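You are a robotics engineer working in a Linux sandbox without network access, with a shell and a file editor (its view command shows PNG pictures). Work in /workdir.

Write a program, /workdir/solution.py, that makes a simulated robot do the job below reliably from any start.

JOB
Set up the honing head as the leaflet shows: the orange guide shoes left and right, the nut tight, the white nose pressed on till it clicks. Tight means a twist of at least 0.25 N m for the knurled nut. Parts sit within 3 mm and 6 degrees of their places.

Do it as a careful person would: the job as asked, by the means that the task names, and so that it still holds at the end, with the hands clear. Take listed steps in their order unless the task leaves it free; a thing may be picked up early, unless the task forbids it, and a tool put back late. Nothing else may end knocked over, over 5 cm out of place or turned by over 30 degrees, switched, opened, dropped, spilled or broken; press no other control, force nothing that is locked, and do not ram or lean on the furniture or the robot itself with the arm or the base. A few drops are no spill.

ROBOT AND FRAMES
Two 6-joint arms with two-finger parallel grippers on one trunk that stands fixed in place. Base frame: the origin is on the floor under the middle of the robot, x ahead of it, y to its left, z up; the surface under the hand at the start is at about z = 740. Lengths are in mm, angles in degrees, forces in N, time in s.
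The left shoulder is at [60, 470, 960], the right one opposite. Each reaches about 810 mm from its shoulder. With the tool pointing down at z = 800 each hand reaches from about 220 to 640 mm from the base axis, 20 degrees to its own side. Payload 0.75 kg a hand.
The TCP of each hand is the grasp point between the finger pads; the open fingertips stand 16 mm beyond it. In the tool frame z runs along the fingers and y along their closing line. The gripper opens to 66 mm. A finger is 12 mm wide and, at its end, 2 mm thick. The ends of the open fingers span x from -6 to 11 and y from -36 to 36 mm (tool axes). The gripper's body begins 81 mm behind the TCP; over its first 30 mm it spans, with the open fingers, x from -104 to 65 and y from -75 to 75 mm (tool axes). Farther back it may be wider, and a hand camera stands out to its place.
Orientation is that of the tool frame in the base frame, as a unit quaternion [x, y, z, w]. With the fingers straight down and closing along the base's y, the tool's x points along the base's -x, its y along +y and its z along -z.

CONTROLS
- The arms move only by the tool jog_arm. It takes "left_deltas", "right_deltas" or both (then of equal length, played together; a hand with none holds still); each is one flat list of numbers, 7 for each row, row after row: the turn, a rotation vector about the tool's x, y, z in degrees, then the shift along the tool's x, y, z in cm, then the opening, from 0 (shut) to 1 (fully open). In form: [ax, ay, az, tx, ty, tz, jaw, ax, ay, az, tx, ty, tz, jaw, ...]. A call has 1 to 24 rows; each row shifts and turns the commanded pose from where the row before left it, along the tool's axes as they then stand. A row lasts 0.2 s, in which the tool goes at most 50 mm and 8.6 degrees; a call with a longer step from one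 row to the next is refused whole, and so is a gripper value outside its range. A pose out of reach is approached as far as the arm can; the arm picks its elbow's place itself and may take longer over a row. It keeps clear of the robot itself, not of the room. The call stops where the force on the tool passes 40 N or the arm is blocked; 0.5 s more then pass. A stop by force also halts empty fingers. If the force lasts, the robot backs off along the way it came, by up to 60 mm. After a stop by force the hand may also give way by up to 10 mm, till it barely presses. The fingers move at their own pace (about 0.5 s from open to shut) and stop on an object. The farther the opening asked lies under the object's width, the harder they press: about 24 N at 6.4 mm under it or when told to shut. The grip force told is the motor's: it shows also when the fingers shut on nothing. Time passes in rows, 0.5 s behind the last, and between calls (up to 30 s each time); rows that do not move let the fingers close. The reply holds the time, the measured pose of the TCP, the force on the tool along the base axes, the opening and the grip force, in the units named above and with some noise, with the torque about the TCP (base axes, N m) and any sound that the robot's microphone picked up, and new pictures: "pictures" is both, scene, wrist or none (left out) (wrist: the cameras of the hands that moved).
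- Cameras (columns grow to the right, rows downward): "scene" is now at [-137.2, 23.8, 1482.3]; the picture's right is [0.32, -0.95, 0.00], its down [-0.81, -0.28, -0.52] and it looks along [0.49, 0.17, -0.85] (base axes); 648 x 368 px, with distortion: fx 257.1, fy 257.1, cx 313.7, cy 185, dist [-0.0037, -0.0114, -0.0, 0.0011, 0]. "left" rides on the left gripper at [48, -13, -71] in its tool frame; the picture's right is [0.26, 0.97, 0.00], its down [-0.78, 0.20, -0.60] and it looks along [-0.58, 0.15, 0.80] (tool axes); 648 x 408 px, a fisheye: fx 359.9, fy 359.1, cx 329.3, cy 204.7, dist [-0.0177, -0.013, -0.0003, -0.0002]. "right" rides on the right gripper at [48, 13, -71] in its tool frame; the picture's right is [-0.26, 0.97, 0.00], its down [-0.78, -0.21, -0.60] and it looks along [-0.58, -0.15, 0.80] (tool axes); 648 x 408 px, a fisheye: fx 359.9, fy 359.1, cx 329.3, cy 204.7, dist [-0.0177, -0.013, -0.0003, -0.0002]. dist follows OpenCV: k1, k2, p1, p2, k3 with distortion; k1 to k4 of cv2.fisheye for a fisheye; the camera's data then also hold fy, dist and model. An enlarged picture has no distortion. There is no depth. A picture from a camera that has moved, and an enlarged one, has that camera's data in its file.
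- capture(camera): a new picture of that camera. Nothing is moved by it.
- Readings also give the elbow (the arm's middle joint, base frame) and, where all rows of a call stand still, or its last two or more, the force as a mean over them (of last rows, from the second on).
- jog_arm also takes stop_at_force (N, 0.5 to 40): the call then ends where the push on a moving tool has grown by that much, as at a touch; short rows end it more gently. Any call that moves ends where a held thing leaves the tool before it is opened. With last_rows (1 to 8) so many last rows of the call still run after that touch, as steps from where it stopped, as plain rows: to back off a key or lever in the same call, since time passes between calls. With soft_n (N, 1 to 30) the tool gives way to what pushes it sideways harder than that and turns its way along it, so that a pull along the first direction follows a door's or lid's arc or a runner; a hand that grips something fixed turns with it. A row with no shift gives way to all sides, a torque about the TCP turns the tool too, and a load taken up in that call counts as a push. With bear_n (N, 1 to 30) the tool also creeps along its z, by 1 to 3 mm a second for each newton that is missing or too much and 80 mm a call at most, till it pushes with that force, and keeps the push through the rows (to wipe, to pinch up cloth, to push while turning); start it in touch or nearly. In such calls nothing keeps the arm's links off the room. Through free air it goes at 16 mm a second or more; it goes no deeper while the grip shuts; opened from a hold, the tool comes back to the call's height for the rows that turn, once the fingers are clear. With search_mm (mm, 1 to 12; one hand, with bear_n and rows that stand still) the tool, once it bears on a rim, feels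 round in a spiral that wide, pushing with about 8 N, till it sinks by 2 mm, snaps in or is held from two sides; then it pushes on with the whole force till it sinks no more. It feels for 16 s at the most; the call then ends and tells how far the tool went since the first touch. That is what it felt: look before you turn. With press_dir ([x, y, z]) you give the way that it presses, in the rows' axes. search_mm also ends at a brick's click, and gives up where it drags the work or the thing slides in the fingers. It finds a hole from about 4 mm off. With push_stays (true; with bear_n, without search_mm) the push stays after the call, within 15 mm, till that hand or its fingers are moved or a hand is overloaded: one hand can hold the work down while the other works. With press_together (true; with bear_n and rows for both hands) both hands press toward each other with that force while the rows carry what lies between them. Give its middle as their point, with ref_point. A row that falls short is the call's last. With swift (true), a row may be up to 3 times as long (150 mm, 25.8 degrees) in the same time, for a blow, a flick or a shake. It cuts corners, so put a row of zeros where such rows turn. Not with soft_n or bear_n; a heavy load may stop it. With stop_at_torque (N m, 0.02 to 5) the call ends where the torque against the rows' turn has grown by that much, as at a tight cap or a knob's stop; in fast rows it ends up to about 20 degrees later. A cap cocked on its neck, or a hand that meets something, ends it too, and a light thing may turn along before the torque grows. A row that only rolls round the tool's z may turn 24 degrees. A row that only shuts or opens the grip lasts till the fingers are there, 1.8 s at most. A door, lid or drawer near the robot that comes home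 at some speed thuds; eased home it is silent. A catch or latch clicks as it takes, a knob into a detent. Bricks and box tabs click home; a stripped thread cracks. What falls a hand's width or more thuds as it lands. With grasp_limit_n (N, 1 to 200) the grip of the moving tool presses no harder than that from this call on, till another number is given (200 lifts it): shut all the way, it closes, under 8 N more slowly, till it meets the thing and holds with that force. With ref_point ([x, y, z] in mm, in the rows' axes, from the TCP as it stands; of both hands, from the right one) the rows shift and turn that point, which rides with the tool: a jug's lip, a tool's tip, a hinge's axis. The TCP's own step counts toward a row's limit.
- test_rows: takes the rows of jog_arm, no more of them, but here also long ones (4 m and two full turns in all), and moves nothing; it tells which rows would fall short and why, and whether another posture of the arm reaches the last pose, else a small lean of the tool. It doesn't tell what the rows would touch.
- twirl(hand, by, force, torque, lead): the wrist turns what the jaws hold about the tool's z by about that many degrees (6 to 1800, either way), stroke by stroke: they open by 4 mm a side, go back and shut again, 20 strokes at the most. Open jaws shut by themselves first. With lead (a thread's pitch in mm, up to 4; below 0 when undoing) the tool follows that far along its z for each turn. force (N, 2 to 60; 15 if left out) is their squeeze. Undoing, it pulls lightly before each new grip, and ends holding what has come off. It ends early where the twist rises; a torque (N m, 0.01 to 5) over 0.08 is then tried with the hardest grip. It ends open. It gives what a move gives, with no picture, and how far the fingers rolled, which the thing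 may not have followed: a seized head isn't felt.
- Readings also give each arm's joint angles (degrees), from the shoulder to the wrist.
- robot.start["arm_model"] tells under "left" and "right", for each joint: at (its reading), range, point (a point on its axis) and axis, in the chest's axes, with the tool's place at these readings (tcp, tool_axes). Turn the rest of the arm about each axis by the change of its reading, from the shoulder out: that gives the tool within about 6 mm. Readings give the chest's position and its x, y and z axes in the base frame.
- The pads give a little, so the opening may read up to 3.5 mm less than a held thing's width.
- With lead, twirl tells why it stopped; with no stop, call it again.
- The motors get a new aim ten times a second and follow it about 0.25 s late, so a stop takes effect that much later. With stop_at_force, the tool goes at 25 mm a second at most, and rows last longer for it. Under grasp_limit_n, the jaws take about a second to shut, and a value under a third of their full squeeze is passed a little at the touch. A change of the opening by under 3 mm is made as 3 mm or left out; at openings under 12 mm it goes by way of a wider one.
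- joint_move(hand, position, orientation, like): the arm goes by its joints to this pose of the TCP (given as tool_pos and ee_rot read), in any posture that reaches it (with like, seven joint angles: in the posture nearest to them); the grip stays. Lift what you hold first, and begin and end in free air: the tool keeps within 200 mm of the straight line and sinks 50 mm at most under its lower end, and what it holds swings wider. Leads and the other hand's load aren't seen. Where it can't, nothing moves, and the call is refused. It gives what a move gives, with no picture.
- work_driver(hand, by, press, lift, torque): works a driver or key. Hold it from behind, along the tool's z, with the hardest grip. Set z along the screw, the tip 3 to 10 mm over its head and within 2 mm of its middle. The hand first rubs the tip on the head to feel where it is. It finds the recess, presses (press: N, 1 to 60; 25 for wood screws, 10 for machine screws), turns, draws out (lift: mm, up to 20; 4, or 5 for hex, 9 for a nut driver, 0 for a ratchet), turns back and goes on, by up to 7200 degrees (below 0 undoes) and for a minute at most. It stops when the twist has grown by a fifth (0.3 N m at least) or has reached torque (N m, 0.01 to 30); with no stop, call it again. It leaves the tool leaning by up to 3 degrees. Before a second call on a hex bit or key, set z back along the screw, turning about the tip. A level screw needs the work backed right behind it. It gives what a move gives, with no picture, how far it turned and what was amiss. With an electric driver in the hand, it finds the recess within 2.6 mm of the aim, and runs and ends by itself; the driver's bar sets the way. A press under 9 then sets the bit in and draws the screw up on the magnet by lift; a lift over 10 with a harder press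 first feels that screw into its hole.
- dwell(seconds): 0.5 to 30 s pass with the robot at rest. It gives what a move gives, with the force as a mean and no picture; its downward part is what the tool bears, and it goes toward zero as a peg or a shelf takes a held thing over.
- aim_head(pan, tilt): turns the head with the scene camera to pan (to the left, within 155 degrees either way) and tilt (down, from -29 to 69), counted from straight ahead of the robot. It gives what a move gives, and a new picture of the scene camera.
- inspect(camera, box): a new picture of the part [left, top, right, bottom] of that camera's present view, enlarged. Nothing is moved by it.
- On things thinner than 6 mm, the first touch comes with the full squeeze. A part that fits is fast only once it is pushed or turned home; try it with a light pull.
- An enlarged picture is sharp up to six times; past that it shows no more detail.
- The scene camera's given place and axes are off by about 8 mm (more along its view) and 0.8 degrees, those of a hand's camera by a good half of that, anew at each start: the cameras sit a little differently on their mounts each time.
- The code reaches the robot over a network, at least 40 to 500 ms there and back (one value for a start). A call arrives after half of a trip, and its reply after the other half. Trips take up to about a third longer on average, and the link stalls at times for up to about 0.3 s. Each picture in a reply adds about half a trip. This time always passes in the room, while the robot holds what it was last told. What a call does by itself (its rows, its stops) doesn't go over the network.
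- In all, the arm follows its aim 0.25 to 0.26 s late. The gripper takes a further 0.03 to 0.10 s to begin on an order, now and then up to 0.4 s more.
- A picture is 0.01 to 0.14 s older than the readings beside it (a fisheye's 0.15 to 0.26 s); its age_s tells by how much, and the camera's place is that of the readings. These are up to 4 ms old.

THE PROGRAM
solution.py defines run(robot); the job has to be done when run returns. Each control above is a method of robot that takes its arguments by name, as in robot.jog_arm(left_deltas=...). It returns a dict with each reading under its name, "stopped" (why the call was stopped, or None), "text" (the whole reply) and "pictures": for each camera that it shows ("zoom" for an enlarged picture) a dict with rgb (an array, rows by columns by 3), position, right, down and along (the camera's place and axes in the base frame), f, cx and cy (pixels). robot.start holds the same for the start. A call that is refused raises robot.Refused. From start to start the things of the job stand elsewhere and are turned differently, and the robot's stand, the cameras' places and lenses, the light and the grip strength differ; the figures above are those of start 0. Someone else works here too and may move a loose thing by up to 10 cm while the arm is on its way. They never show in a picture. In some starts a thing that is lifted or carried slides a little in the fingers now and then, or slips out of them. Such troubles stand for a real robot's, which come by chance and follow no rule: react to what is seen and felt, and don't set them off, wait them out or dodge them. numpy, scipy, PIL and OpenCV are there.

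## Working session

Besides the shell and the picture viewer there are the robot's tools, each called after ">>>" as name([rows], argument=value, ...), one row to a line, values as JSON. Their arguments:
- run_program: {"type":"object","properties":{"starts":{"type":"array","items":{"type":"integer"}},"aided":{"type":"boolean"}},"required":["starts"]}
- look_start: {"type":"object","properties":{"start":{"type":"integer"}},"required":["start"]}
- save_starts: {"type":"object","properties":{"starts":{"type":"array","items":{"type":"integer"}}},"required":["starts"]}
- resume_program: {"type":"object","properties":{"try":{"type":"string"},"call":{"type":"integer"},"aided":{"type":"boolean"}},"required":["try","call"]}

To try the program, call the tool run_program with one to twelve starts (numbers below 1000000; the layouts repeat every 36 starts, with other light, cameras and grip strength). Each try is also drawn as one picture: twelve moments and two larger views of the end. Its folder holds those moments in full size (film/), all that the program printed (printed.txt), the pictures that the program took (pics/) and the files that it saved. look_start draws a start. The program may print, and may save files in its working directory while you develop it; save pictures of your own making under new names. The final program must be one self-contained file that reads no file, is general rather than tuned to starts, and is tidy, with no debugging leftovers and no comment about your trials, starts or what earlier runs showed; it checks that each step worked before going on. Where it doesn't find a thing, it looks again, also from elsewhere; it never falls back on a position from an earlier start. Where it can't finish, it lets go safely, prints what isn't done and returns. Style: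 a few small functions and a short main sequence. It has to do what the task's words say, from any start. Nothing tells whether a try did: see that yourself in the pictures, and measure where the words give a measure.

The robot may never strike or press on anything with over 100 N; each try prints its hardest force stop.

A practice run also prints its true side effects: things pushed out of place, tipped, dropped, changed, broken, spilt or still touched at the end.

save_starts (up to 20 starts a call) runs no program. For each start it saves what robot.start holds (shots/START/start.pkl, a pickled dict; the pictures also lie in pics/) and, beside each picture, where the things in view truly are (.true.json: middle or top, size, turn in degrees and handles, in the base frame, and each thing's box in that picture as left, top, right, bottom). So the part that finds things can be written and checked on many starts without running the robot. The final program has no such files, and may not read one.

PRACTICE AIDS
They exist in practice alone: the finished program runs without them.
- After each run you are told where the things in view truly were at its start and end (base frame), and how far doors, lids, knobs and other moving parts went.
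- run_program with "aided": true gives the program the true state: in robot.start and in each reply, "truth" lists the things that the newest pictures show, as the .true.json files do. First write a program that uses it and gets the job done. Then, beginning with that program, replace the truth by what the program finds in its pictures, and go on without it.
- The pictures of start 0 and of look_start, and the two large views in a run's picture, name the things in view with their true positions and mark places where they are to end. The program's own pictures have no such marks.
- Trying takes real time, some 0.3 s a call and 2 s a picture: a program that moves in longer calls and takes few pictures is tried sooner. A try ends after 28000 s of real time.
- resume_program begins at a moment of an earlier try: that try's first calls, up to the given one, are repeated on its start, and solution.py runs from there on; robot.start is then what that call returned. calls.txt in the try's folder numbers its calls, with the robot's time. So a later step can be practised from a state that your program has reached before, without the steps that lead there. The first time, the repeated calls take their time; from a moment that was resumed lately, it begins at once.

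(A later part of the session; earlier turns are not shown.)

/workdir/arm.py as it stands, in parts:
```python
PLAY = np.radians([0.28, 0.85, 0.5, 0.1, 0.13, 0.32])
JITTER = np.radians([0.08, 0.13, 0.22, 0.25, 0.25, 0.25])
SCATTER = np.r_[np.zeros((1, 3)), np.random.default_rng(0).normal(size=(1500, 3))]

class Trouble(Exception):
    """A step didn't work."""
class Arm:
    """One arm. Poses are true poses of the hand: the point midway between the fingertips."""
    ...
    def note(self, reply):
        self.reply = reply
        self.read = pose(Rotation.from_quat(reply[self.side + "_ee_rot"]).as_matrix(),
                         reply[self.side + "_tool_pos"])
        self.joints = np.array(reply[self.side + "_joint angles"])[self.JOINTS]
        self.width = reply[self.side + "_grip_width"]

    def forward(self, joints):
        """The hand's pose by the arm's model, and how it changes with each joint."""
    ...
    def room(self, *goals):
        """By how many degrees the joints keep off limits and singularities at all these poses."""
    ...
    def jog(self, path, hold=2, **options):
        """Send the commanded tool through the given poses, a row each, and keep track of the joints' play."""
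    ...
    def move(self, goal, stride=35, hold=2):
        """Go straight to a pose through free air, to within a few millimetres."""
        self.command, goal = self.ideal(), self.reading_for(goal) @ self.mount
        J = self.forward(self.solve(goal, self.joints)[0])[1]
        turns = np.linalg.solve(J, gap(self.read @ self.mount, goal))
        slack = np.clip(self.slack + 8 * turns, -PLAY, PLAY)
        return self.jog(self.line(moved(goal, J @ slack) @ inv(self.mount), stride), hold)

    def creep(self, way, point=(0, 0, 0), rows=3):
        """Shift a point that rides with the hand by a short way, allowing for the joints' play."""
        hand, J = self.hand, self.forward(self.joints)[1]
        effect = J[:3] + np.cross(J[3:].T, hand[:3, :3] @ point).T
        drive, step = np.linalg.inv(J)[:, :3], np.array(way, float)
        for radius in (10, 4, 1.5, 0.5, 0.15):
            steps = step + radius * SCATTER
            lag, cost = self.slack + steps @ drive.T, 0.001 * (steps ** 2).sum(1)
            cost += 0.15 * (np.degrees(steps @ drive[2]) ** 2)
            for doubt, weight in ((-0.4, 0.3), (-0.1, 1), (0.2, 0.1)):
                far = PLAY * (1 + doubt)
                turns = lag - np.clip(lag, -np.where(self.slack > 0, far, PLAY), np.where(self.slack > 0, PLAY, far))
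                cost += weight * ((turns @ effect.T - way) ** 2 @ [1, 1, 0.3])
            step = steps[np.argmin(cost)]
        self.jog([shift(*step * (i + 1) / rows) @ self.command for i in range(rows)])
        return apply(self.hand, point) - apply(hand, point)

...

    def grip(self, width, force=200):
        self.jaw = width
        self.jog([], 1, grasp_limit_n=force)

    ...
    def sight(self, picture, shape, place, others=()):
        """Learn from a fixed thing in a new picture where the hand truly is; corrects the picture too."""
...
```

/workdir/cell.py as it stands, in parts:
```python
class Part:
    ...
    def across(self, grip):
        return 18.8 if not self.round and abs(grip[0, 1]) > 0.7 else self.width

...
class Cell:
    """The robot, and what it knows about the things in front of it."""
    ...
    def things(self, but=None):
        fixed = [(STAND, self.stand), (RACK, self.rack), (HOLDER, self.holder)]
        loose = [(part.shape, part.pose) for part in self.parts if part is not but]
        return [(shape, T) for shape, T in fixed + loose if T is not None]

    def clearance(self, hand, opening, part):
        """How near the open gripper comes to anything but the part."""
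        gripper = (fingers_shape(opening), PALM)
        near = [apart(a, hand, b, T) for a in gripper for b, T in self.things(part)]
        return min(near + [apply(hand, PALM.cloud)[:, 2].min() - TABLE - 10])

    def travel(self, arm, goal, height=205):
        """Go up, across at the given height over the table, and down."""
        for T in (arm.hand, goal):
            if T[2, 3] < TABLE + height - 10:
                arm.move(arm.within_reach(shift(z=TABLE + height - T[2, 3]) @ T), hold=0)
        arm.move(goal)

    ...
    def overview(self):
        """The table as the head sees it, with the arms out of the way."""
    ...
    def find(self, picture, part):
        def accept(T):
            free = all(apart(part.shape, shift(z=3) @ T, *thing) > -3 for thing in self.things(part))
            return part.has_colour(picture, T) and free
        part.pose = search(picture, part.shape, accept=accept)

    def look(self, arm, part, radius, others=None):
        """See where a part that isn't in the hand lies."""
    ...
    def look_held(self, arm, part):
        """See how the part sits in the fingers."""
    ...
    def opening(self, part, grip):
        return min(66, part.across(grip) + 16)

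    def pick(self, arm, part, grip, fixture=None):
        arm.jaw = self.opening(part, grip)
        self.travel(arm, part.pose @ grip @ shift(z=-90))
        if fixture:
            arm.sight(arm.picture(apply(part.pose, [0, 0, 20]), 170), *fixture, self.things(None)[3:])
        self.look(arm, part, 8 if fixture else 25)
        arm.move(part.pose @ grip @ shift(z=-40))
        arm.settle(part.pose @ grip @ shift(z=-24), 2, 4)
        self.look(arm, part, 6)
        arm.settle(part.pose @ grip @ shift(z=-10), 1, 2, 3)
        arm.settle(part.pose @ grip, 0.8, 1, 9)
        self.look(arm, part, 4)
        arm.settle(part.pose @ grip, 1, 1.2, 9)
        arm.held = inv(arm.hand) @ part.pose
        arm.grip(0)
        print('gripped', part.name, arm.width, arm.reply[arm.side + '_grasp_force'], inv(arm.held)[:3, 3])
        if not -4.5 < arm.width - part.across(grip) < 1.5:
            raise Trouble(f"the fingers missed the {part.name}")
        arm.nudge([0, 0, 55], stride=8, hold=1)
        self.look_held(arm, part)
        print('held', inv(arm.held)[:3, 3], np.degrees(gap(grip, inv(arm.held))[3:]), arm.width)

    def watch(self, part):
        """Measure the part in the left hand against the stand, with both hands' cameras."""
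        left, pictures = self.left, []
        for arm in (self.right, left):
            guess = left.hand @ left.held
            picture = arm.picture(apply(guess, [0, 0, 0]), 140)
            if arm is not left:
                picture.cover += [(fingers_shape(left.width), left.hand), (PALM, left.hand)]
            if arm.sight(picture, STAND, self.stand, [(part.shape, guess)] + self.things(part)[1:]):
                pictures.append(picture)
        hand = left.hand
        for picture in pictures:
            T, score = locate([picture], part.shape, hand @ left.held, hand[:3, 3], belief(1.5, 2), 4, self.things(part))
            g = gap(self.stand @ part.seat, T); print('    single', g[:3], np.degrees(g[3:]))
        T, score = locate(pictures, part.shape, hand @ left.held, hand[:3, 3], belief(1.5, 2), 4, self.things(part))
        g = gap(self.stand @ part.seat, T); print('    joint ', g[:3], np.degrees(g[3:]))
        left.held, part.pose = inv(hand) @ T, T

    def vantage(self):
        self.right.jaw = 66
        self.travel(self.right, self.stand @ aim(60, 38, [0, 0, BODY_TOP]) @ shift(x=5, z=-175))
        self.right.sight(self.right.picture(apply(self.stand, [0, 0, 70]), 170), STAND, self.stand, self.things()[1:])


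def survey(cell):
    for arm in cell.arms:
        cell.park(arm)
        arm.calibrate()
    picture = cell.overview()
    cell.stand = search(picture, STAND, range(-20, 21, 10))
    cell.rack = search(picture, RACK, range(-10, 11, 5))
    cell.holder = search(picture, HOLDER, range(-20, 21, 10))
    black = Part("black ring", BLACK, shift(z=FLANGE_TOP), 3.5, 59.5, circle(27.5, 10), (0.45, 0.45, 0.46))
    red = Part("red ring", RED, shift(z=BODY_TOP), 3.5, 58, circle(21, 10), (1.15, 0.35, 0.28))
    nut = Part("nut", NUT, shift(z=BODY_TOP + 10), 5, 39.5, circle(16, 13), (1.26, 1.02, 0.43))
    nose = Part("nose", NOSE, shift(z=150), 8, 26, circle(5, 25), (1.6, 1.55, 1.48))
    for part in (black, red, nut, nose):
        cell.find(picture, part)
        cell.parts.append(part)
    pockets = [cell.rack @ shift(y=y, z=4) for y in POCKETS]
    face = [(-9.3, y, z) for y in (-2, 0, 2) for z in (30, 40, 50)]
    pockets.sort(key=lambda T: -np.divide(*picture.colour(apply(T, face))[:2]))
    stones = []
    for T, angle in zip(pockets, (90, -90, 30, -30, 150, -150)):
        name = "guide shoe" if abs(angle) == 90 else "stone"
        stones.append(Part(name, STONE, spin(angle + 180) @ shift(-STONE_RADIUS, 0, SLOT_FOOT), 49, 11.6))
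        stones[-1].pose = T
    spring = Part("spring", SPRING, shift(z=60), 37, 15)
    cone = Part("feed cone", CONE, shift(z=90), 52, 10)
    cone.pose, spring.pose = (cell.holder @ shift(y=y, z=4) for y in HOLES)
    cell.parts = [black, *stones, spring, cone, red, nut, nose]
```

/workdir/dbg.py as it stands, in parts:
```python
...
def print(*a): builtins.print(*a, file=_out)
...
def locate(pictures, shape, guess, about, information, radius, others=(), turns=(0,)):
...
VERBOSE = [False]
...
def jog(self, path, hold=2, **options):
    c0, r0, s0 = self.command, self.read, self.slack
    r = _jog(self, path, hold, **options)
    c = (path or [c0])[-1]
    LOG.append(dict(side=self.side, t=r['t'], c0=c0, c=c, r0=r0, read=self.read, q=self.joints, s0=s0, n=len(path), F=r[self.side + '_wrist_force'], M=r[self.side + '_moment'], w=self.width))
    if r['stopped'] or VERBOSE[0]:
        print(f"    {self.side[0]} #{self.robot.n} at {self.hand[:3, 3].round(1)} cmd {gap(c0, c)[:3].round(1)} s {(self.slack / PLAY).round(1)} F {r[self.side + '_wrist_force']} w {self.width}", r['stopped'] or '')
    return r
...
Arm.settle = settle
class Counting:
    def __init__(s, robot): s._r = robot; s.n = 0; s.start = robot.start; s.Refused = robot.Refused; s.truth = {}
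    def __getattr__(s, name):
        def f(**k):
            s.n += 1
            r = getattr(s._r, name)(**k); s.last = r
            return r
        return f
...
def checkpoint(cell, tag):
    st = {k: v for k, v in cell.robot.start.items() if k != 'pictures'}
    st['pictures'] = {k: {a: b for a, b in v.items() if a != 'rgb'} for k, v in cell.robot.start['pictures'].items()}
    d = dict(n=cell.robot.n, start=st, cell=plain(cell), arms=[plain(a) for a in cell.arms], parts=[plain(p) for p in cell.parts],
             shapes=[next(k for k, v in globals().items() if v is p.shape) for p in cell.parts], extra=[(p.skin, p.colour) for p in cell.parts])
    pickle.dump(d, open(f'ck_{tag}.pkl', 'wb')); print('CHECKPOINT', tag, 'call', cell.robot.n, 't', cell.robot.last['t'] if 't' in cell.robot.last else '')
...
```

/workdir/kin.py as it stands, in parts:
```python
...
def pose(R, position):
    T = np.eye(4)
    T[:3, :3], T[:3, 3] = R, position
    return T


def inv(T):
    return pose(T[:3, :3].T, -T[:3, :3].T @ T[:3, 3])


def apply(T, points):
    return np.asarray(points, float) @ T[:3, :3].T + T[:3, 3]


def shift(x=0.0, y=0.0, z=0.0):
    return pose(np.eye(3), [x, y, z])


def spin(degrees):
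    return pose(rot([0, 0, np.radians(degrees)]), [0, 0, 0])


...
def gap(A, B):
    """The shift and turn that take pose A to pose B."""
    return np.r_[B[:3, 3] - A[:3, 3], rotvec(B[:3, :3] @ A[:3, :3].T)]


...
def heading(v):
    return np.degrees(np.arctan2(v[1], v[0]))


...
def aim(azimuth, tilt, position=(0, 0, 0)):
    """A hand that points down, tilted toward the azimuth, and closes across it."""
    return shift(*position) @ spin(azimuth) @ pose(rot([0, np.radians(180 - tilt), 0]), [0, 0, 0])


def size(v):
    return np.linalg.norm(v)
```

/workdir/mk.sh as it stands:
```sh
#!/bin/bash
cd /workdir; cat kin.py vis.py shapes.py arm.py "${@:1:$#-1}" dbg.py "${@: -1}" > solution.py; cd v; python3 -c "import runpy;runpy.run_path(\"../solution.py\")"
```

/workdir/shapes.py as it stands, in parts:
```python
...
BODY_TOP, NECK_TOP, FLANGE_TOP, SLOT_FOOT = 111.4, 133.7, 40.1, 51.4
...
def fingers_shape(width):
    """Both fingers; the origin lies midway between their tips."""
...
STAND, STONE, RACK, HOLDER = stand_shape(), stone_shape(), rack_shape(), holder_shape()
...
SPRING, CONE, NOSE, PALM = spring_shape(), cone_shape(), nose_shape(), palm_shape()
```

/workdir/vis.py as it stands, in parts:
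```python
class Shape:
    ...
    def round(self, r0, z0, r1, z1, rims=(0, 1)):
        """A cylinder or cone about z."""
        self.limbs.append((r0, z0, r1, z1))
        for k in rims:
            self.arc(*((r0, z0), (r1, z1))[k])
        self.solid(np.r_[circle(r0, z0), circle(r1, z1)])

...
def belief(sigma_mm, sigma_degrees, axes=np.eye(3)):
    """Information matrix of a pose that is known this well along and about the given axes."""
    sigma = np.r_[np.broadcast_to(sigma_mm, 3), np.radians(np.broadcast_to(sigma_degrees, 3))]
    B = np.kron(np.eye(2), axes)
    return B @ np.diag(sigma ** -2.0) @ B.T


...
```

View /workdir/v/a.png

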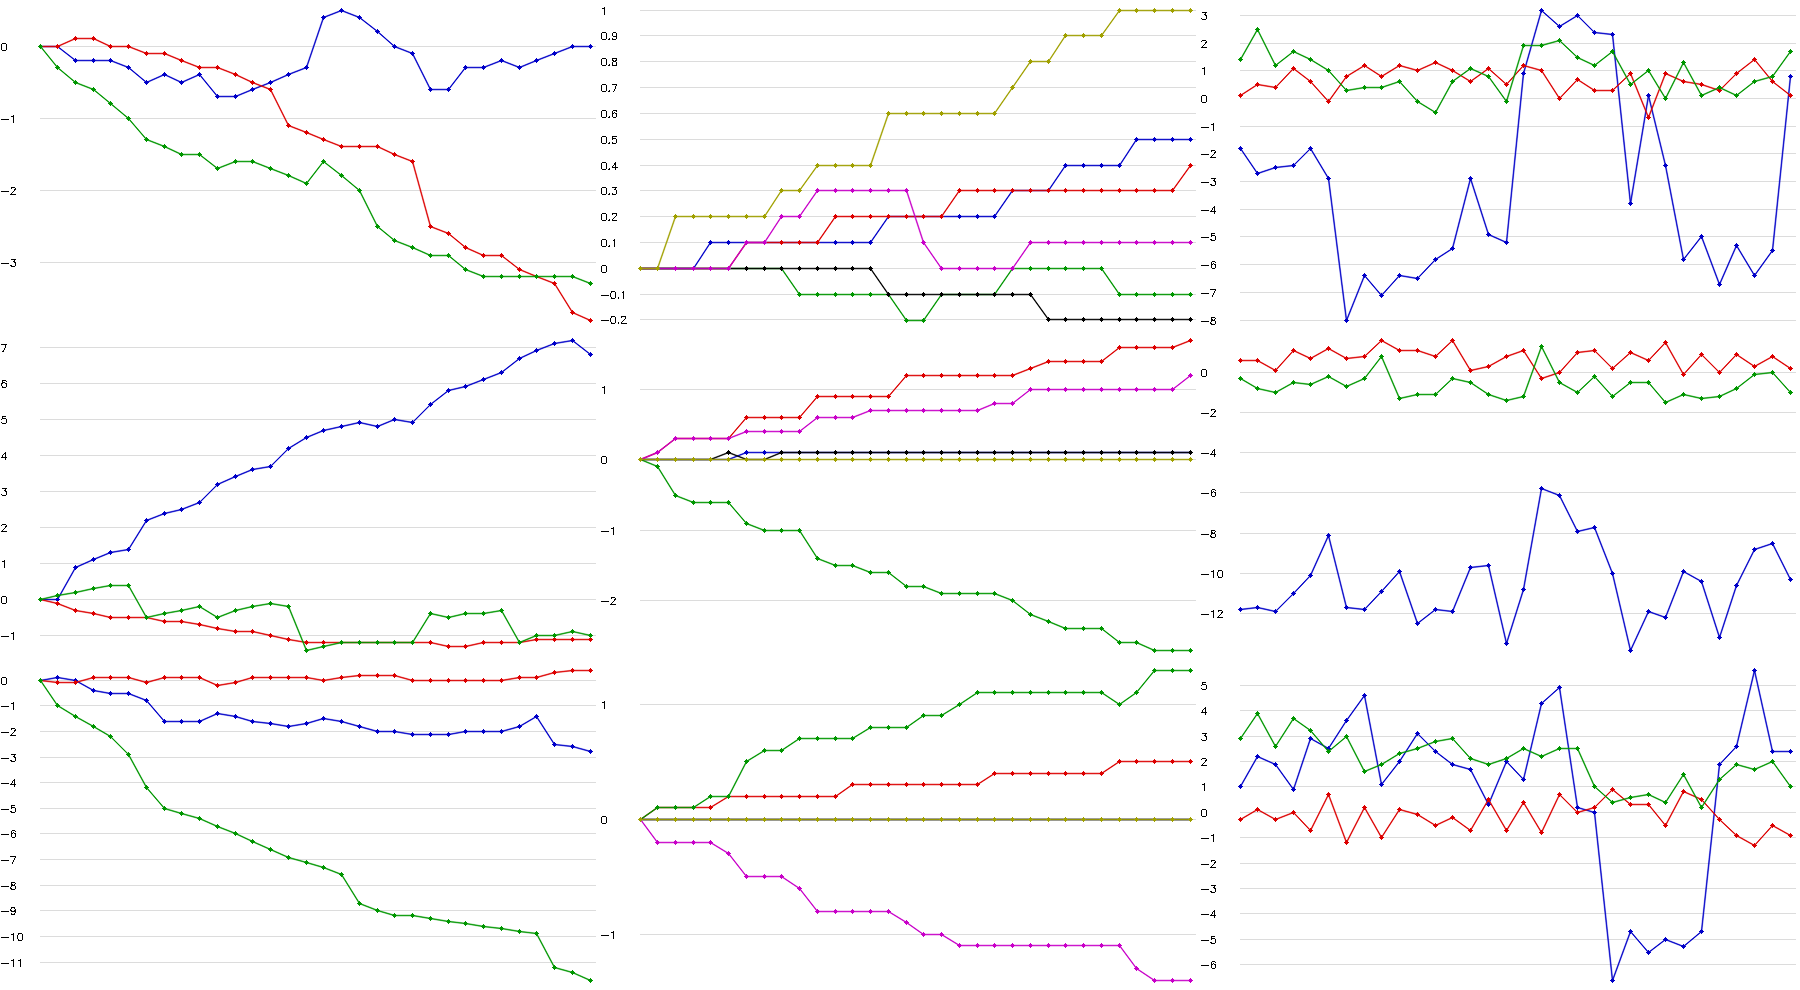

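```bash
cd /workdir
python3 - <<'EOF'
s=open('arm.py').read()
s=s.replace('''        self.width = reply[self.side + "_grip_width"]
''','''        self.width = reply[self.side + "_grip_width"]
        self.push = (reply.get(self.side + "_mean force") or reply[self.side + "_wrist_force"])[2]
''')
old=s[s.index("    def creep(self"):s.index("    def grip(self")]
new='''    def creep(self, way, point=(0, 0, 0)):
        """Shift a point that rides with the hand by a short way, allowing for the joints' play."""
        J = self.forward(self.joints)[1]
        effect = J[:3] + np.cross(J[3:].T, self.hand[:3, :3] @ point).T
        drive, step = np.linalg.inv(J)[:, :3], np.array(way, float)
        for radius in (10, 4, 1.5, 0.5, 0.15):
            steps = step + radius * SCATTER
            lag, cost = self.slack + steps @ drive.T, 0.001 * (steps ** 2).sum(1)
            cost += 0.15 * (np.degrees(steps @ drive[2]) ** 2)
            for doubt, weight in ((-0.4, 0.3), (-0.1, 1), (0.2, 0.1)):
                far = PLAY * (1 + doubt)
                turns = lag - np.clip(lag, -np.where(self.slack > 0, far, PLAY), np.where(self.slack > 0, PLAY, far))
                cost += weight * ((turns @ effect.T - way) ** 2 @ [1, 1, 0.3])
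            step = steps[np.argmin(cost)]
        self.jog([shift(*step * part) @ self.command for part in (0.5, 1)])

    def miss(self, goal, point):
        return apply(goal, point) - apply(self.hand, point)

    def settle(self, goal, across=1.0, height=1.5, point=(0, 0, 0)):
        """Bring a point that rides with the hand to where goal has it, through free air."""
        for _ in range(8):
            miss = self.miss(goal, point)
            if size(miss[:2]) < across and abs(miss[2]) < height:
                return True
            if self.push > TOUCH:
                break
            self.creep(miss, point)
        return False

    def lower(self, goal, stride, point=(0, 0, 0), force=TOUCH):
        """Sink to the goal's height, keeping over it; False if something holds the hand up before."""
        for _ in range(int(12 - 1.5 * self.miss(goal, point)[2] / stride)):
            miss = self.miss(goal, point)
            if miss[2] > -0.8:
                return True
            if self.push > force or self.reply["stopped"]:
                break
            self.creep([*np.clip(miss[:2], -2, 2), np.clip(miss[2], -stride, -1.5)], point)
        return False

'''
s=s.replace(old,new).replace("SCATTER =","TOUCH = 5.5\nSCATTER =")
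open('arm.py','w').write(s)
s=open('dbg.py').read()
s=s.replace("F {r[self.side + '_wrist_force']} w","F {r[self.side + '_wrist_force']} {self.push} w")
s=s.replace("class Counting:",'''_lower = Arm.lower
def lower(self, goal, *a, **k):
    n = self.robot.n
    ok = _lower(self, goal, *a, **k)
    g = gap(self.hand, goal)
    print(f"  lower {self.side[0]} {ok} calls {self.robot.n - n} #{self.robot.n} miss {g[:3]} {np.degrees(g[3:]).round(1)} push {self.push}")
    return ok
Arm.lower = lower
class Counting:''')
open('dbg.py','w').write(s)
s=open('cell.py').read()
old=s[s.index("    def pick(self"):s.index("    def vantage(self")]
new='''    def pick(self, arm, part, grip, fixture=None):
        arm.jaw = self.opening(part, grip)
        self.travel(arm, part.pose @ grip @ shift(z=-90))
        if fixture:
            arm.sight(arm.picture(apply(part.pose, [0, 0, 20]), 170), *fixture, self.things(None)[3:])
        self.look(arm, part, 8 if fixture else 25)
        arm.move(part.pose @ grip @ shift(z=-36))
        self.look(arm, part, 6)
        arm.move(shift(z=10) @ part.pose @ grip)
        arm.settle(shift(z=9) @ part.pose @ grip, 1.2, 3)
        arm.lower(part.pose @ grip, 3.5)
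        self.look(arm, part, 4)
        arm.settle(part.pose @ grip, 1.2, 1.5)
        arm.held = inv(arm.hand) @ part.pose
        arm.grip(0)
        print('gripped', part.name, arm.width, arm.reply[arm.side + '_grasp_force'], inv(arm.held)[:3, 3])
        if not -4.5 < arm.width - part.across(grip) < 1.5:
            raise Trouble(f"the fingers missed the {part.name}")
        arm.move(shift(z=45) @ arm.hand, stride=8)
        self.look_held(arm, part)
        print('held', inv(arm.held)[:3, 3], np.degrees(gap(grip, inv(arm.held))[3:]), arm.width)

    def watch(self, part):
        """Measure the part in the left hand against the stand, with both hands' cameras."""
        left, pictures = self.left, []
        for arm in (self.right, left):
            guess = left.hand @ left.held
            picture = arm.picture(apply(guess, [0, 0, 0]), 140)
            if arm is not left:
                picture.cover += [(fingers_shape(left.width), left.hand), (PALM, left.hand)]
            if arm.sight(picture, STAND, self.stand, [(part.shape, guess)] + self.things(part)[1:]):
                pictures.append(picture)
        hand = left.hand
        for picture in pictures:
            T, score = locate([picture], part.shape, hand @ left.held, hand[:3, 3], belief(1.5, 2), 4, self.things(part))
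            g = gap(self.stand @ part.seat, T); print('    single', g[:3], np.degrees(g[3:]))
        T, score = locate(pictures, part.shape, hand @ left.held, hand[:3, 3], belief(1.5, 2), 4, self.things(part))
        g = gap(self.stand @ part.seat, T); print('    joint ', g[:3], np.degrees(g[3:]))
        left.held, part.pose = inv(hand) @ T, T

    def over(self, part, z, azimuth=-40):
        """The left hand's pose that holds the part over its seat, at a height over the table."""
        T = self.stand @ shift(z=z - part.seat[2, 3]) @ part.seat
        if part.round:
            T = T @ spin(azimuth - heading((T @ inv(self.left.held))[:, 2]))
        return T @ inv(self.left.held)

    def thread(self, part, entry):
        """Bring the part's lower end down past the rim at the height entry."""
        left = self.left
        self.travel(left, self.over(part, max(entry + 22, 146)))
        self.watch(part)
        left.move(self.over(part, entry + 8))
        for attempt in range(8):
            self.watch(part)
            tip = left.held[:3, 3]
            left.lower(self.over(part, entry + 2), 3, tip)
            left.settle(self.over(part, entry + 1.8), 0.35, 1.3, tip)
            if left.lower(self.over(part, entry - 5), 2.5, tip):
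                return
            self.watch(part)
            left.move(self.over(part, entry + 6))
        raise Trouble(f"the {part.name} doesn't go in")

'''
s=s.replace(old,new).replace("3.5, 59.5","4.5, 59.5").replace("3.5, 58,","4.5, 58,")
open('cell.py','w').write(s)
EOF
cat > e12.py <<'EOF'


def run(robot):
    robot = Counting(robot)
    cell = Cell(robot); survey(cell); L, R = cell.arms
    cell.vantage()
    cell.travel(L, cell.stand @ aim(-40, 20, [0, 0, BODY_TOP]) @ shift(z=-110))
    L.sight(L.picture(apply(cell.stand, [0, 0, 70]), 170), STAND, cell.stand, cell.things()[1:])
    part = cell.parts[0]
    VERBOSE[0] = True
    for attempt in range(3):
        grips = [part.grip(az, 30) for az in range(-120, 61, 15)]
        grip = max(grips, key=lambda g: min(L.room(part.pose @ g, part.pose @ g @ shift(z=-90)), cell.clearance(part.pose @ g, 66, part), 20) - 0.02 * abs(heading(g[:, 2]) + 40))
        print('az', heading(grip[:, 2]), L.room(part.pose @ grip), cell.clearance(part.pose @ grip, 66, part))
        try:
            cell.pick(L, part, grip); break
        except Trouble as t:
            print(t); cell.find(cell.overview(), part); print(part.pose[:3, 3]); cell.vantage()
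    checkpoint(cell, 'ring')
    cell.thread(part, BODY_TOP)
    L.lower(cell.over(part, FLANGE_TOP + 2), 7, L.held[:3, 3], 10)
    L.grip(66)
    R.picture(apply(cell.stand, [0, 0, 60]), 130)
    L.move(shift(z=120) @ L.hand, 15)
    R.picture(apply(cell.stand, [0, 0, 60]), 130)
    checkpoint(cell, 'ringdone')
EOF
./mk.sh cell.py e12.py
```

```text
(no output)
```

>>> run_program(starts=[3])

```text
start 3: the program ran to its end; ended at 96 s after 68 calls; force stops 0; side effects: none; picture: runs/019_start3/film.png
truly, at the start (base frame, mm): lower keeper ring middle [546.0, 192.0, 745.0], turned -122.0 degrees; honing stone middle [580.0, -88.0, 774.0], turned 180.0 degrees; honing stone middle [580.0, -133.0, 774.0], turned 180.0 degrees; honing stone middle [580.0, -178.0, 774.0], turned 180.0 degrees; honing stone middle [580.0, -223.0, 774.0], turned 180.0 degrees; guide shoe middle [580.0, -268.0, 774.0], turned 180.0 degrees; guide shoe middle [580.0, -313.0, 774.0], turned 180.0 degrees; return spring middle [620.0, 262.0, 767.0], turned -90.0 degrees; feed cone middle [620.0, 218.0, 775.0], turned -90.0 degrees; upper keeper ring middle [423.0, 218.0, 745.0], turned -77.0 degrees; knurled nut middle [418.0, 13.0, 746.0], turned -89.0 degrees; pilot nose middle [420.0, -183.0, 753.0], turned -93.0 degrees
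truly, at the end (base frame, mm): lower keeper ring middle [550.0, 50.0, 785.0], turned -162.0 degrees; honing stone middle [580.0, -88.0, 774.0], turned 180.0 degrees; honing stone middle [580.0, -133.0, 774.0], turned 180.0 degrees; honing stone middle [580.0, -178.0, 774.0], turned 180.0 degrees; honing stone middle [580.0, -223.0, 774.0], turned 180.0 degrees; guide shoe middle [580.0, -268.0, 774.0], turned 180.0 degrees; guide shoe middle [580.0, -313.0, 774.0], turned 180.0 degrees; return spring middle [620.0, 262.0, 767.0], turned -90.0 degrees; feed cone middle [620.0, 218.0, 775.0], turned -90.0 degrees; upper keeper ring middle [423.0, 218.0, 745.0], turned -77.0 degrees; knurled nut middle [418.0, 13.0, 746.0], turned -89.0 degrees; pilot nose middle [420.0, -183.0, 753.0], turned -93.0 degrees; leaflet middle [763.0, -141.0, 873.0], turned -82.0 degrees
```

```bash
cd /workdir; ls; cat mk.sh
```

```text
arm.py
base.py
bodyfit.pkl
cam.py
cell.py
ck.py
dbg.py
dev.py
dry.py
e1.py
e10.py
e11.py
e12.py
e2.py
e3.py
e4.py
e5.py
e6.py
e7.py
e8.py
e9.py
h1.py
i1.py
i10.py
i2.py
i3.py
i4.py
i5.py
i6.py
i7.py
i8.py
i9.py
kin.py
lay.py
m1.py
m10.py
m11.py
m12.py
m13.py
m2.py
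m3.py
m4.py
m5.py
m6.py
m7.py
m8.py
m9.py
mk.sh
mont.py
old
pics
plot.py
runs
shapes.py
shots
solution.py
start0
v
vis.py
#!/bin/bash
cd /workdir; cat kin.py vis.py shapes.py arm.py "${@:1:$#-1}" dbg.py "${@: -1}" > solution.py; cd v; python3 -c "import runpy;runpy.run_path(\"../solution.py\")"
```

```bash
cd /workdir; cat kin.py vis.py
```

```text
from functools import cached_property

import cv2
import numpy as np
from scipy.spatial import ConvexHull
from scipy.spatial.transform import Rotation


def rot(vector):
    return Rotation.from_rotvec(vector).as_matrix()


def rotvec(R):
    return Rotation.from_matrix(R).as_rotvec()


def ortho(M):
    u, _, v = np.linalg.svd(M)
    return u @ v


def pose(R, position):
    T = np.eye(4)
    T[:3, :3], T[:3, 3] = R, position
    return T


def inv(T):
    return pose(T[:3, :3].T, -T[:3, :3].T @ T[:3, 3])


def apply(T, points):
    return np.asarray(points, float) @ T[:3, :3].T + T[:3, 3]


def shift(x=0.0, y=0.0, z=0.0):
    return pose(np.eye(3), [x, y, z])


def spin(degrees):
    return pose(rot([0, 0, np.radians(degrees)]), [0, 0, 0])


def twist(x, about):
    """The motion that shifts by x[:3] and turns by x[3:] about a point."""
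    R = rot(x[3:])
    return pose(R, about + x[:3] - R @ about)


def moved(T, x):
    return twist(x, T[:3, 3]) @ T


def gap(A, B):
    """The shift and turn that take pose A to pose B."""
    return np.r_[B[:3, 3] - A[:3, 3], rotvec(B[:3, :3] @ A[:3, :3].T)]


def polar(r, degrees):
    a = np.radians(degrees)
    return np.c_[r * np.cos(a), r * np.sin(a)]


def circle(r, z):
    return np.c_[polar(r, np.arange(0, 360, 15)), np.full(24, z)]


def heading(v):
    return np.degrees(np.arctan2(v[1], v[0]))


def lean(T):
    return np.degrees(np.arccos(np.clip(T[2, 2], -1, 1)))


def aim(azimuth, tilt, position=(0, 0, 0)):
    """A hand that points down, tilted toward the azimuth, and closes across it."""
    return shift(*position) @ spin(azimuth) @ pose(rot([0, np.radians(180 - tilt), 0]), [0, 0, 0])


def size(v):
    return np.linalg.norm(v)


class Shape:
    """A thing's sharp edges, round outlines and convex solids, in its own frame."""

    def __init__(self, spacing=1.0):
        self.spacing = spacing
        self.points, self.tangents = np.zeros((0, 3)), np.zeros((0, 3))
        self.limbs, self.wires, self.solids = [], [], []

    def line(self, *corners):
        corners = np.array(corners, float)
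        for a, b in zip(corners, corners[1:]):
            length = np.linalg.norm(b - a)
            n = max(1, int(length / self.spacing + 0.37))
            self.points = np.r_[self.points, a + np.outer((np.arange(n) + 0.5) / n, b - a)]
            self.tangents = np.r_[self.tangents, np.tile((b - a) / length, (n, 1))]

    def arc(self, r, z, start=0, end=360):
        n = max(2, int(np.radians(end - start) * r / self.spacing + 0.37))
        a = start + (np.arange(n) + 0.5) / n * (end - start)
        self.points = np.r_[self.points, np.c_[polar(r, a), np.full(n, z)]]
        self.tangents = np.r_[self.tangents, np.c_[polar(1, a + 90), np.zeros(n)]]

    def solid(self, corners):
        faces = ConvexHull(corners).equations
        self.solids.append(faces[np.unique(faces.round(3), axis=0, return_index=True)[1]])

    def block(self, lower, upper, edges=True):
        """A convex solid between two outlines with matching corners."""
        self.solid(np.r_[lower, upper])
        if edges:
            self.line(*lower, lower[0])
            self.line(*upper, upper[0])
            for a, b in zip(lower, upper):
                self.line(a, b)

    def box(self, x0, x1, y0, y1, z0, z1, edges=True):
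        self.block(*[[(x0, y0, z), (x1, y0, z), (x1, y1, z), (x0, y1, z)] for z in (z0, z1)], edges)

    def round(self, r0, z0, r1, z1, rims=(0, 1)):
        """A cylinder or cone about z."""
        self.limbs.append((r0, z0, r1, z1))
        for k in rims:
            self.arc(*((r0, z0), (r1, z1))[k])
        self.solid(np.r_[circle(r0, z0), circle(r1, z1)])

    def ring(self, *profile):
        """A convex profile of (r, z), turned about z; its first side is the outer wall."""
        self.limbs.append((*profile[0], *profile[1]))
        inner = min(r for r, _ in profile)
        for r, z in profile:
            self.arc(r, z)
        for a in np.arange(0, 360, 20)[:, None] + [0, 10, 20]:
            self.solid(np.vstack([np.c_[polar(r * (1.012 if r < inner + 2 else 1), a), [z] * 3] for r, z in profile]))

    def edges(self, eye):
        """Points and directions of all edges, with the outlines as seen from eye."""
        points, tangents = [self.points], [self.tangents]
        for r0, z0, r1, z1 in self.limbs:
            r = r0 + (r1 - r0) * (eye[2] - z0) / (z1 - z0)
            c = r / max(np.hypot(*eye[:2]), 1e-6)
            n = max(1, int((z1 - z0) / self.spacing + 0.37))
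            for side in (-1, 1) if abs(c) < 1 else ():
                u = polar(1, np.degrees(np.arctan2(eye[1], eye[0]) + side * np.arccos(c)))[0]
                a, b = np.r_[r0 * u, z0], np.r_[r1 * u, z1]
                points.append(a + np.outer((np.arange(n) + 0.5) / n, b - a))
                tangents.append(np.tile((b - a) / np.linalg.norm(b - a), (n, 1)))
        for middle, radius in self.wires:
            along = np.gradient(middle, axis=0)
            across = np.cross(along, middle - eye)
            across *= radius / np.linalg.norm(across, axis=1, keepdims=True)
            points += [middle + across, middle - across]
            tangents += [along / np.linalg.norm(along, axis=1, keepdims=True)] * 2
        return np.vstack(points), np.vstack(tangents)

    @cached_property
    def cloud(self):
        points = self.edges(np.array([500.0, 0, 500]))[0]
        return points[::len(points) // 200 + 1]

    @property
    def middle(self):
        return (self.cloud.min(0) + self.cloud.max(0)) / 2

    @property
    def span(self):
        return np.ptp(self.cloud, axis=0).max()

    def distance(self, points):
        """About how far the nearest of some points is from this shape."""
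        return min([(points @ faces[:, :3].T + faces[:, 3]).max(1).min() for faces in self.solids] or [np.inf])

    def hides(self, eye, points, margin):
        """Which points lie behind this shape, grown by margin."""
        hidden = np.zeros(len(points), bool)
        for faces in self.solids:
            at_eye = faces[:, :3] @ eye + faces[:, 3] - margin
            rate = (points - eye) @ faces[:, :3].T
            t = -at_eye / np.where(np.abs(rate) < 1e-9, 1e-9, rate)
            enter = np.where(rate < -1e-9, t, 0).max(1)
            hidden |= enter < np.minimum(np.where(rate < -1e-9, 1, t).min(1), 1)
        return hidden


def camera_pose(data):
    return pose(ortho(np.c_[data["right"], data["down"], data["along"]]), data["position"])


class Picture:
    """An enlarged picture; T is its camera's pose and cover what may hide things in it."""

    def __init__(self, data):
        self.rgb = np.asarray(data["rgb"])
        self.T = camera_pose(data)
        self.f, self.centre = data["f"], np.array([data["cx"], data["cy"]])
        self.tone = cv2.GaussianBlur(16 * np.sqrt(self.rgb.astype(np.float32) + 4), (0, 0), 0.9)
        self.cover = []

    def project(self, points):
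        v = apply(inv(self.T), points)
        return self.centre + self.f * v[:, :2] / np.maximum(v[:, 2:], 1), v

    def ray(self, pixel):
        return self.T[:3, :3] @ np.r_[(pixel - self.centre) / self.f, 1]

    def inside(self, pixels, border=3):
        return ((pixels > border) & (pixels < np.array(self.rgb.shape[1::-1]) - 1 - border)).all(1)

    def normals(self, points, tangents):
        along = self.project(points + 0.1 * tangents)[0] - self.project(points)[0]
        length = np.linalg.norm(along, axis=1, keepdims=True)
        return along[:, ::-1] * [1, -1] / np.maximum(length, 1e-9)

    def visible(self, shape, T, others=()):
        """The shape's edge points, in its own frame, that this picture can show."""
        eye = self.T[:3, 3]
        points, tangents = shape.edges(apply(inv(T), eye))
        world = apply(T, points)
        keep = self.inside(self.project(world)[0]) & ~shape.hides(apply(inv(T), eye), points, -0.12)
        for other, at in [*self.cover, *others]:
            keep[keep] = ~other.hides(apply(inv(at), eye), apply(inv(at), world[keep]), 0.3)
        return points[keep], tangents[keep]

    def edge_field(self, scale):
        """Strength and doubled direction of the edges that show at a scale of so many pixels."""
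        tone = cv2.GaussianBlur(self.tone, (0, 0), 0.4 * scale)
        gx, gy = (cv2.Sobel(tone, cv2.CV_32F, *d) * (scale / 8) for d in ((1, 0), (0, 1)))
        xx, xy, yy = (gx * gx).sum(2), (gx * gy).sum(2), (gy * gy).sum(2)
        return cv2.GaussianBlur(np.dstack([xx - yy, 2 * xy]) / (xx + yy + 16)[..., None], (0, 0), 0.8 * scale)

    def colour(self, points):
        """The colour at some points, as a multiple of the table's."""
        pixels = self.project(points)[0]
        u, v = pixels[self.inside(pixels)].round().astype(int).T
        table = np.median(self.rgb[::4, ::4], axis=(0, 1))
        return (np.median(self.rgb[v, u], axis=0) + 4) / (table + 4) if len(u) else np.ones(3)

    def steps(self, pixels, normals, reach, count=5):
        """Offsets and strengths of the clearest steps of colour across each edge point."""
        offsets = np.arange(-reach - 1, reach + 2)
        profile = 0
        for side in (-2, 0, 2):
            at = (pixels + side * normals[:, ::-1] * [1, -1])[:, None] + offsets[:, None] * normals[:, None]
            profile = profile + cv2.remap(self.tone, at.astype(np.float32), None, cv2.INTER_LINEAR,
                                          borderMode=cv2.BORDER_REPLICATE)
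        slope = np.linalg.norm(profile[:, 2:] - profile[:, :-2], axis=2) / 6
        a, b, c = slope[:, :-2], slope[:, 1:-1], slope[:, 2:]
        peak = np.where((b > a) & (b >= c), b, 0)
        where = offsets[2:-2] + np.clip(0.5 * (a - c) / np.minimum(a - 2 * b + c, -1e-6), -0.5, 0.5)
        best = np.argsort(-peak, axis=1)[:, :count]
        peak = np.take_along_axis(peak, best, 1) ** 2
        return np.take_along_axis(where, best, 1), peak / (peak + 9)


def belief(sigma_mm, sigma_degrees, axes=np.eye(3)):
    """Information matrix of a pose that is known this well along and about the given axes."""
    sigma = np.r_[np.broadcast_to(sigma_mm, 3), np.radians(np.broadcast_to(sigma_degrees, 3))]
    B = np.kron(np.eye(2), axes)
    return B @ np.diag(sigma ** -2.0) @ B.T


def refine(pictures, shape, T, guess, about, information, others=(), widths=(8, 4, 2, 1)):
    """Pull the shape's edges onto those in the pictures; gives its pose and how well it fits."""
    local = apply(inv(guess), about)
    score = 0.0
    for width in widths:
        seen = []
        for picture in pictures:
            points, tangents = picture.visible(shape, T, others)
            if len(points) > 5:
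                pixels = picture.project(apply(T, points))[0]
                normals = picture.normals(apply(T, points), tangents @ T[:3, :3].T)
                where, strength = picture.steps(pixels, normals, int(2.5 * width) + 4)
                seen.append((picture, points, normals, (pixels * normals).sum(1)[:, None] + where, strength))
        if not seen:
            return T, 0.0
        for _ in range(6):
            centre = apply(T, local)
            H = information.copy()
            g = information @ np.r_[about - centre, rotvec(guess[:3, :3] @ T[:3, :3].T)]
            matches = []
            for picture, points, normals, where, strength in seen:
                world = apply(T, points)
                pixels, v = picture.project(world)
                miss = where - (pixels * normals).sum(1)[:, None]
                like = strength * np.exp(-0.5 * (miss / width) ** 2)
                share = like / (like.sum(1, keepdims=True) + 0.15)
                slope = np.c_[normals, -(normals * v[:, :2]).sum(1) / v[:, 2]] * picture.f / v[:, 2:]
                slope = slope @ picture.T[:3, :3].T
                J = np.c_[slope, np.cross(world - centre, slope)]
                weight = min(1, 100 / len(points)) / width ** 2
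                H += weight * (J.T * share.sum(1)) @ J
                g += weight * J.T @ (share * miss).sum(1)
                matches.append((strength * np.exp(-0.5 * (miss / 1.5) ** 2)).max(1))
            T = twist(np.linalg.solve(H, g), centre) @ T
        score = np.concatenate(matches).mean()
    return T, score


def candidates(picture, shape, T, axes, radius, others=(), count=2):
    """Poses, shifted by up to radius (mm) along two axes, at which the shape's edges match best."""
    points, tangents = picture.visible(shape, T, others)
    if len(points) < 10:
        return []
    every = len(points) // 150 + 1
    world = apply(T, points[::every])
    normals = picture.normals(world, tangents[::every] @ T[:3, :3].T)
    pixel = picture.project(world)[1][:, 2].mean() / picture.f
    step = max(pixel, min(radius / 30, 2.0))
    n = int(radius / step)
    field = picture.edge_field(step / pixel)
    P = np.c_[picture.f * np.eye(3, 2), [*picture.centre, 1]] @ inv(picture.T)[:3]
    votes = 0
    for point, (a, b) in zip(world - n * step * axes.sum(1), normals):
        H = np.c_[step * P[:, :3] @ axes, P @ [*point, 1]]
        seen = cv2.warpPerspective(field, H, (2 * n + 1,) * 2, flags=cv2.WARP_INVERSE_MAP)
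        votes = votes + seen[..., 0] * float(a * a - b * b) + seen[..., 1] * float(2 * a * b)
    rows, columns = np.nonzero((votes == cv2.dilate(votes, np.ones((5, 5)))) & (votes > 0))
    best = np.argsort(-votes[rows, columns])[:count]
    return [shift(*axes @ move) @ T for move in step * (np.c_[columns[best], rows[best]] - n)]


def best(fits):
    return max(fits, key=lambda fit: fit[1], default=(None, 0.0))


def locate(pictures, shape, guess, about, information, radius, others=(), turns=(0,)):
    """The best fit of a shape that lies within radius of the guess, and its score."""
    starts = [guess]
    for picture in pictures:
        sight = about - picture.T[:3, 3]
        for turn in turns:
            x = np.r_[0, 0, 0, np.radians(turn) * sight / np.linalg.norm(sight)]
            starts += candidates(picture, shape, twist(x, about) @ guess, picture.T[:3, :2], radius, others)
    fits = [refine(pictures, shape, T, guess, about, information, others, (5, 2.5)) for T in starts]
    fits.sort(key=lambda fit: -fit[1])
    return best(refine(pictures, shape, T, guess, about, information, others, (3, 1.5, 1)) for T, _ in fits[:2])
```

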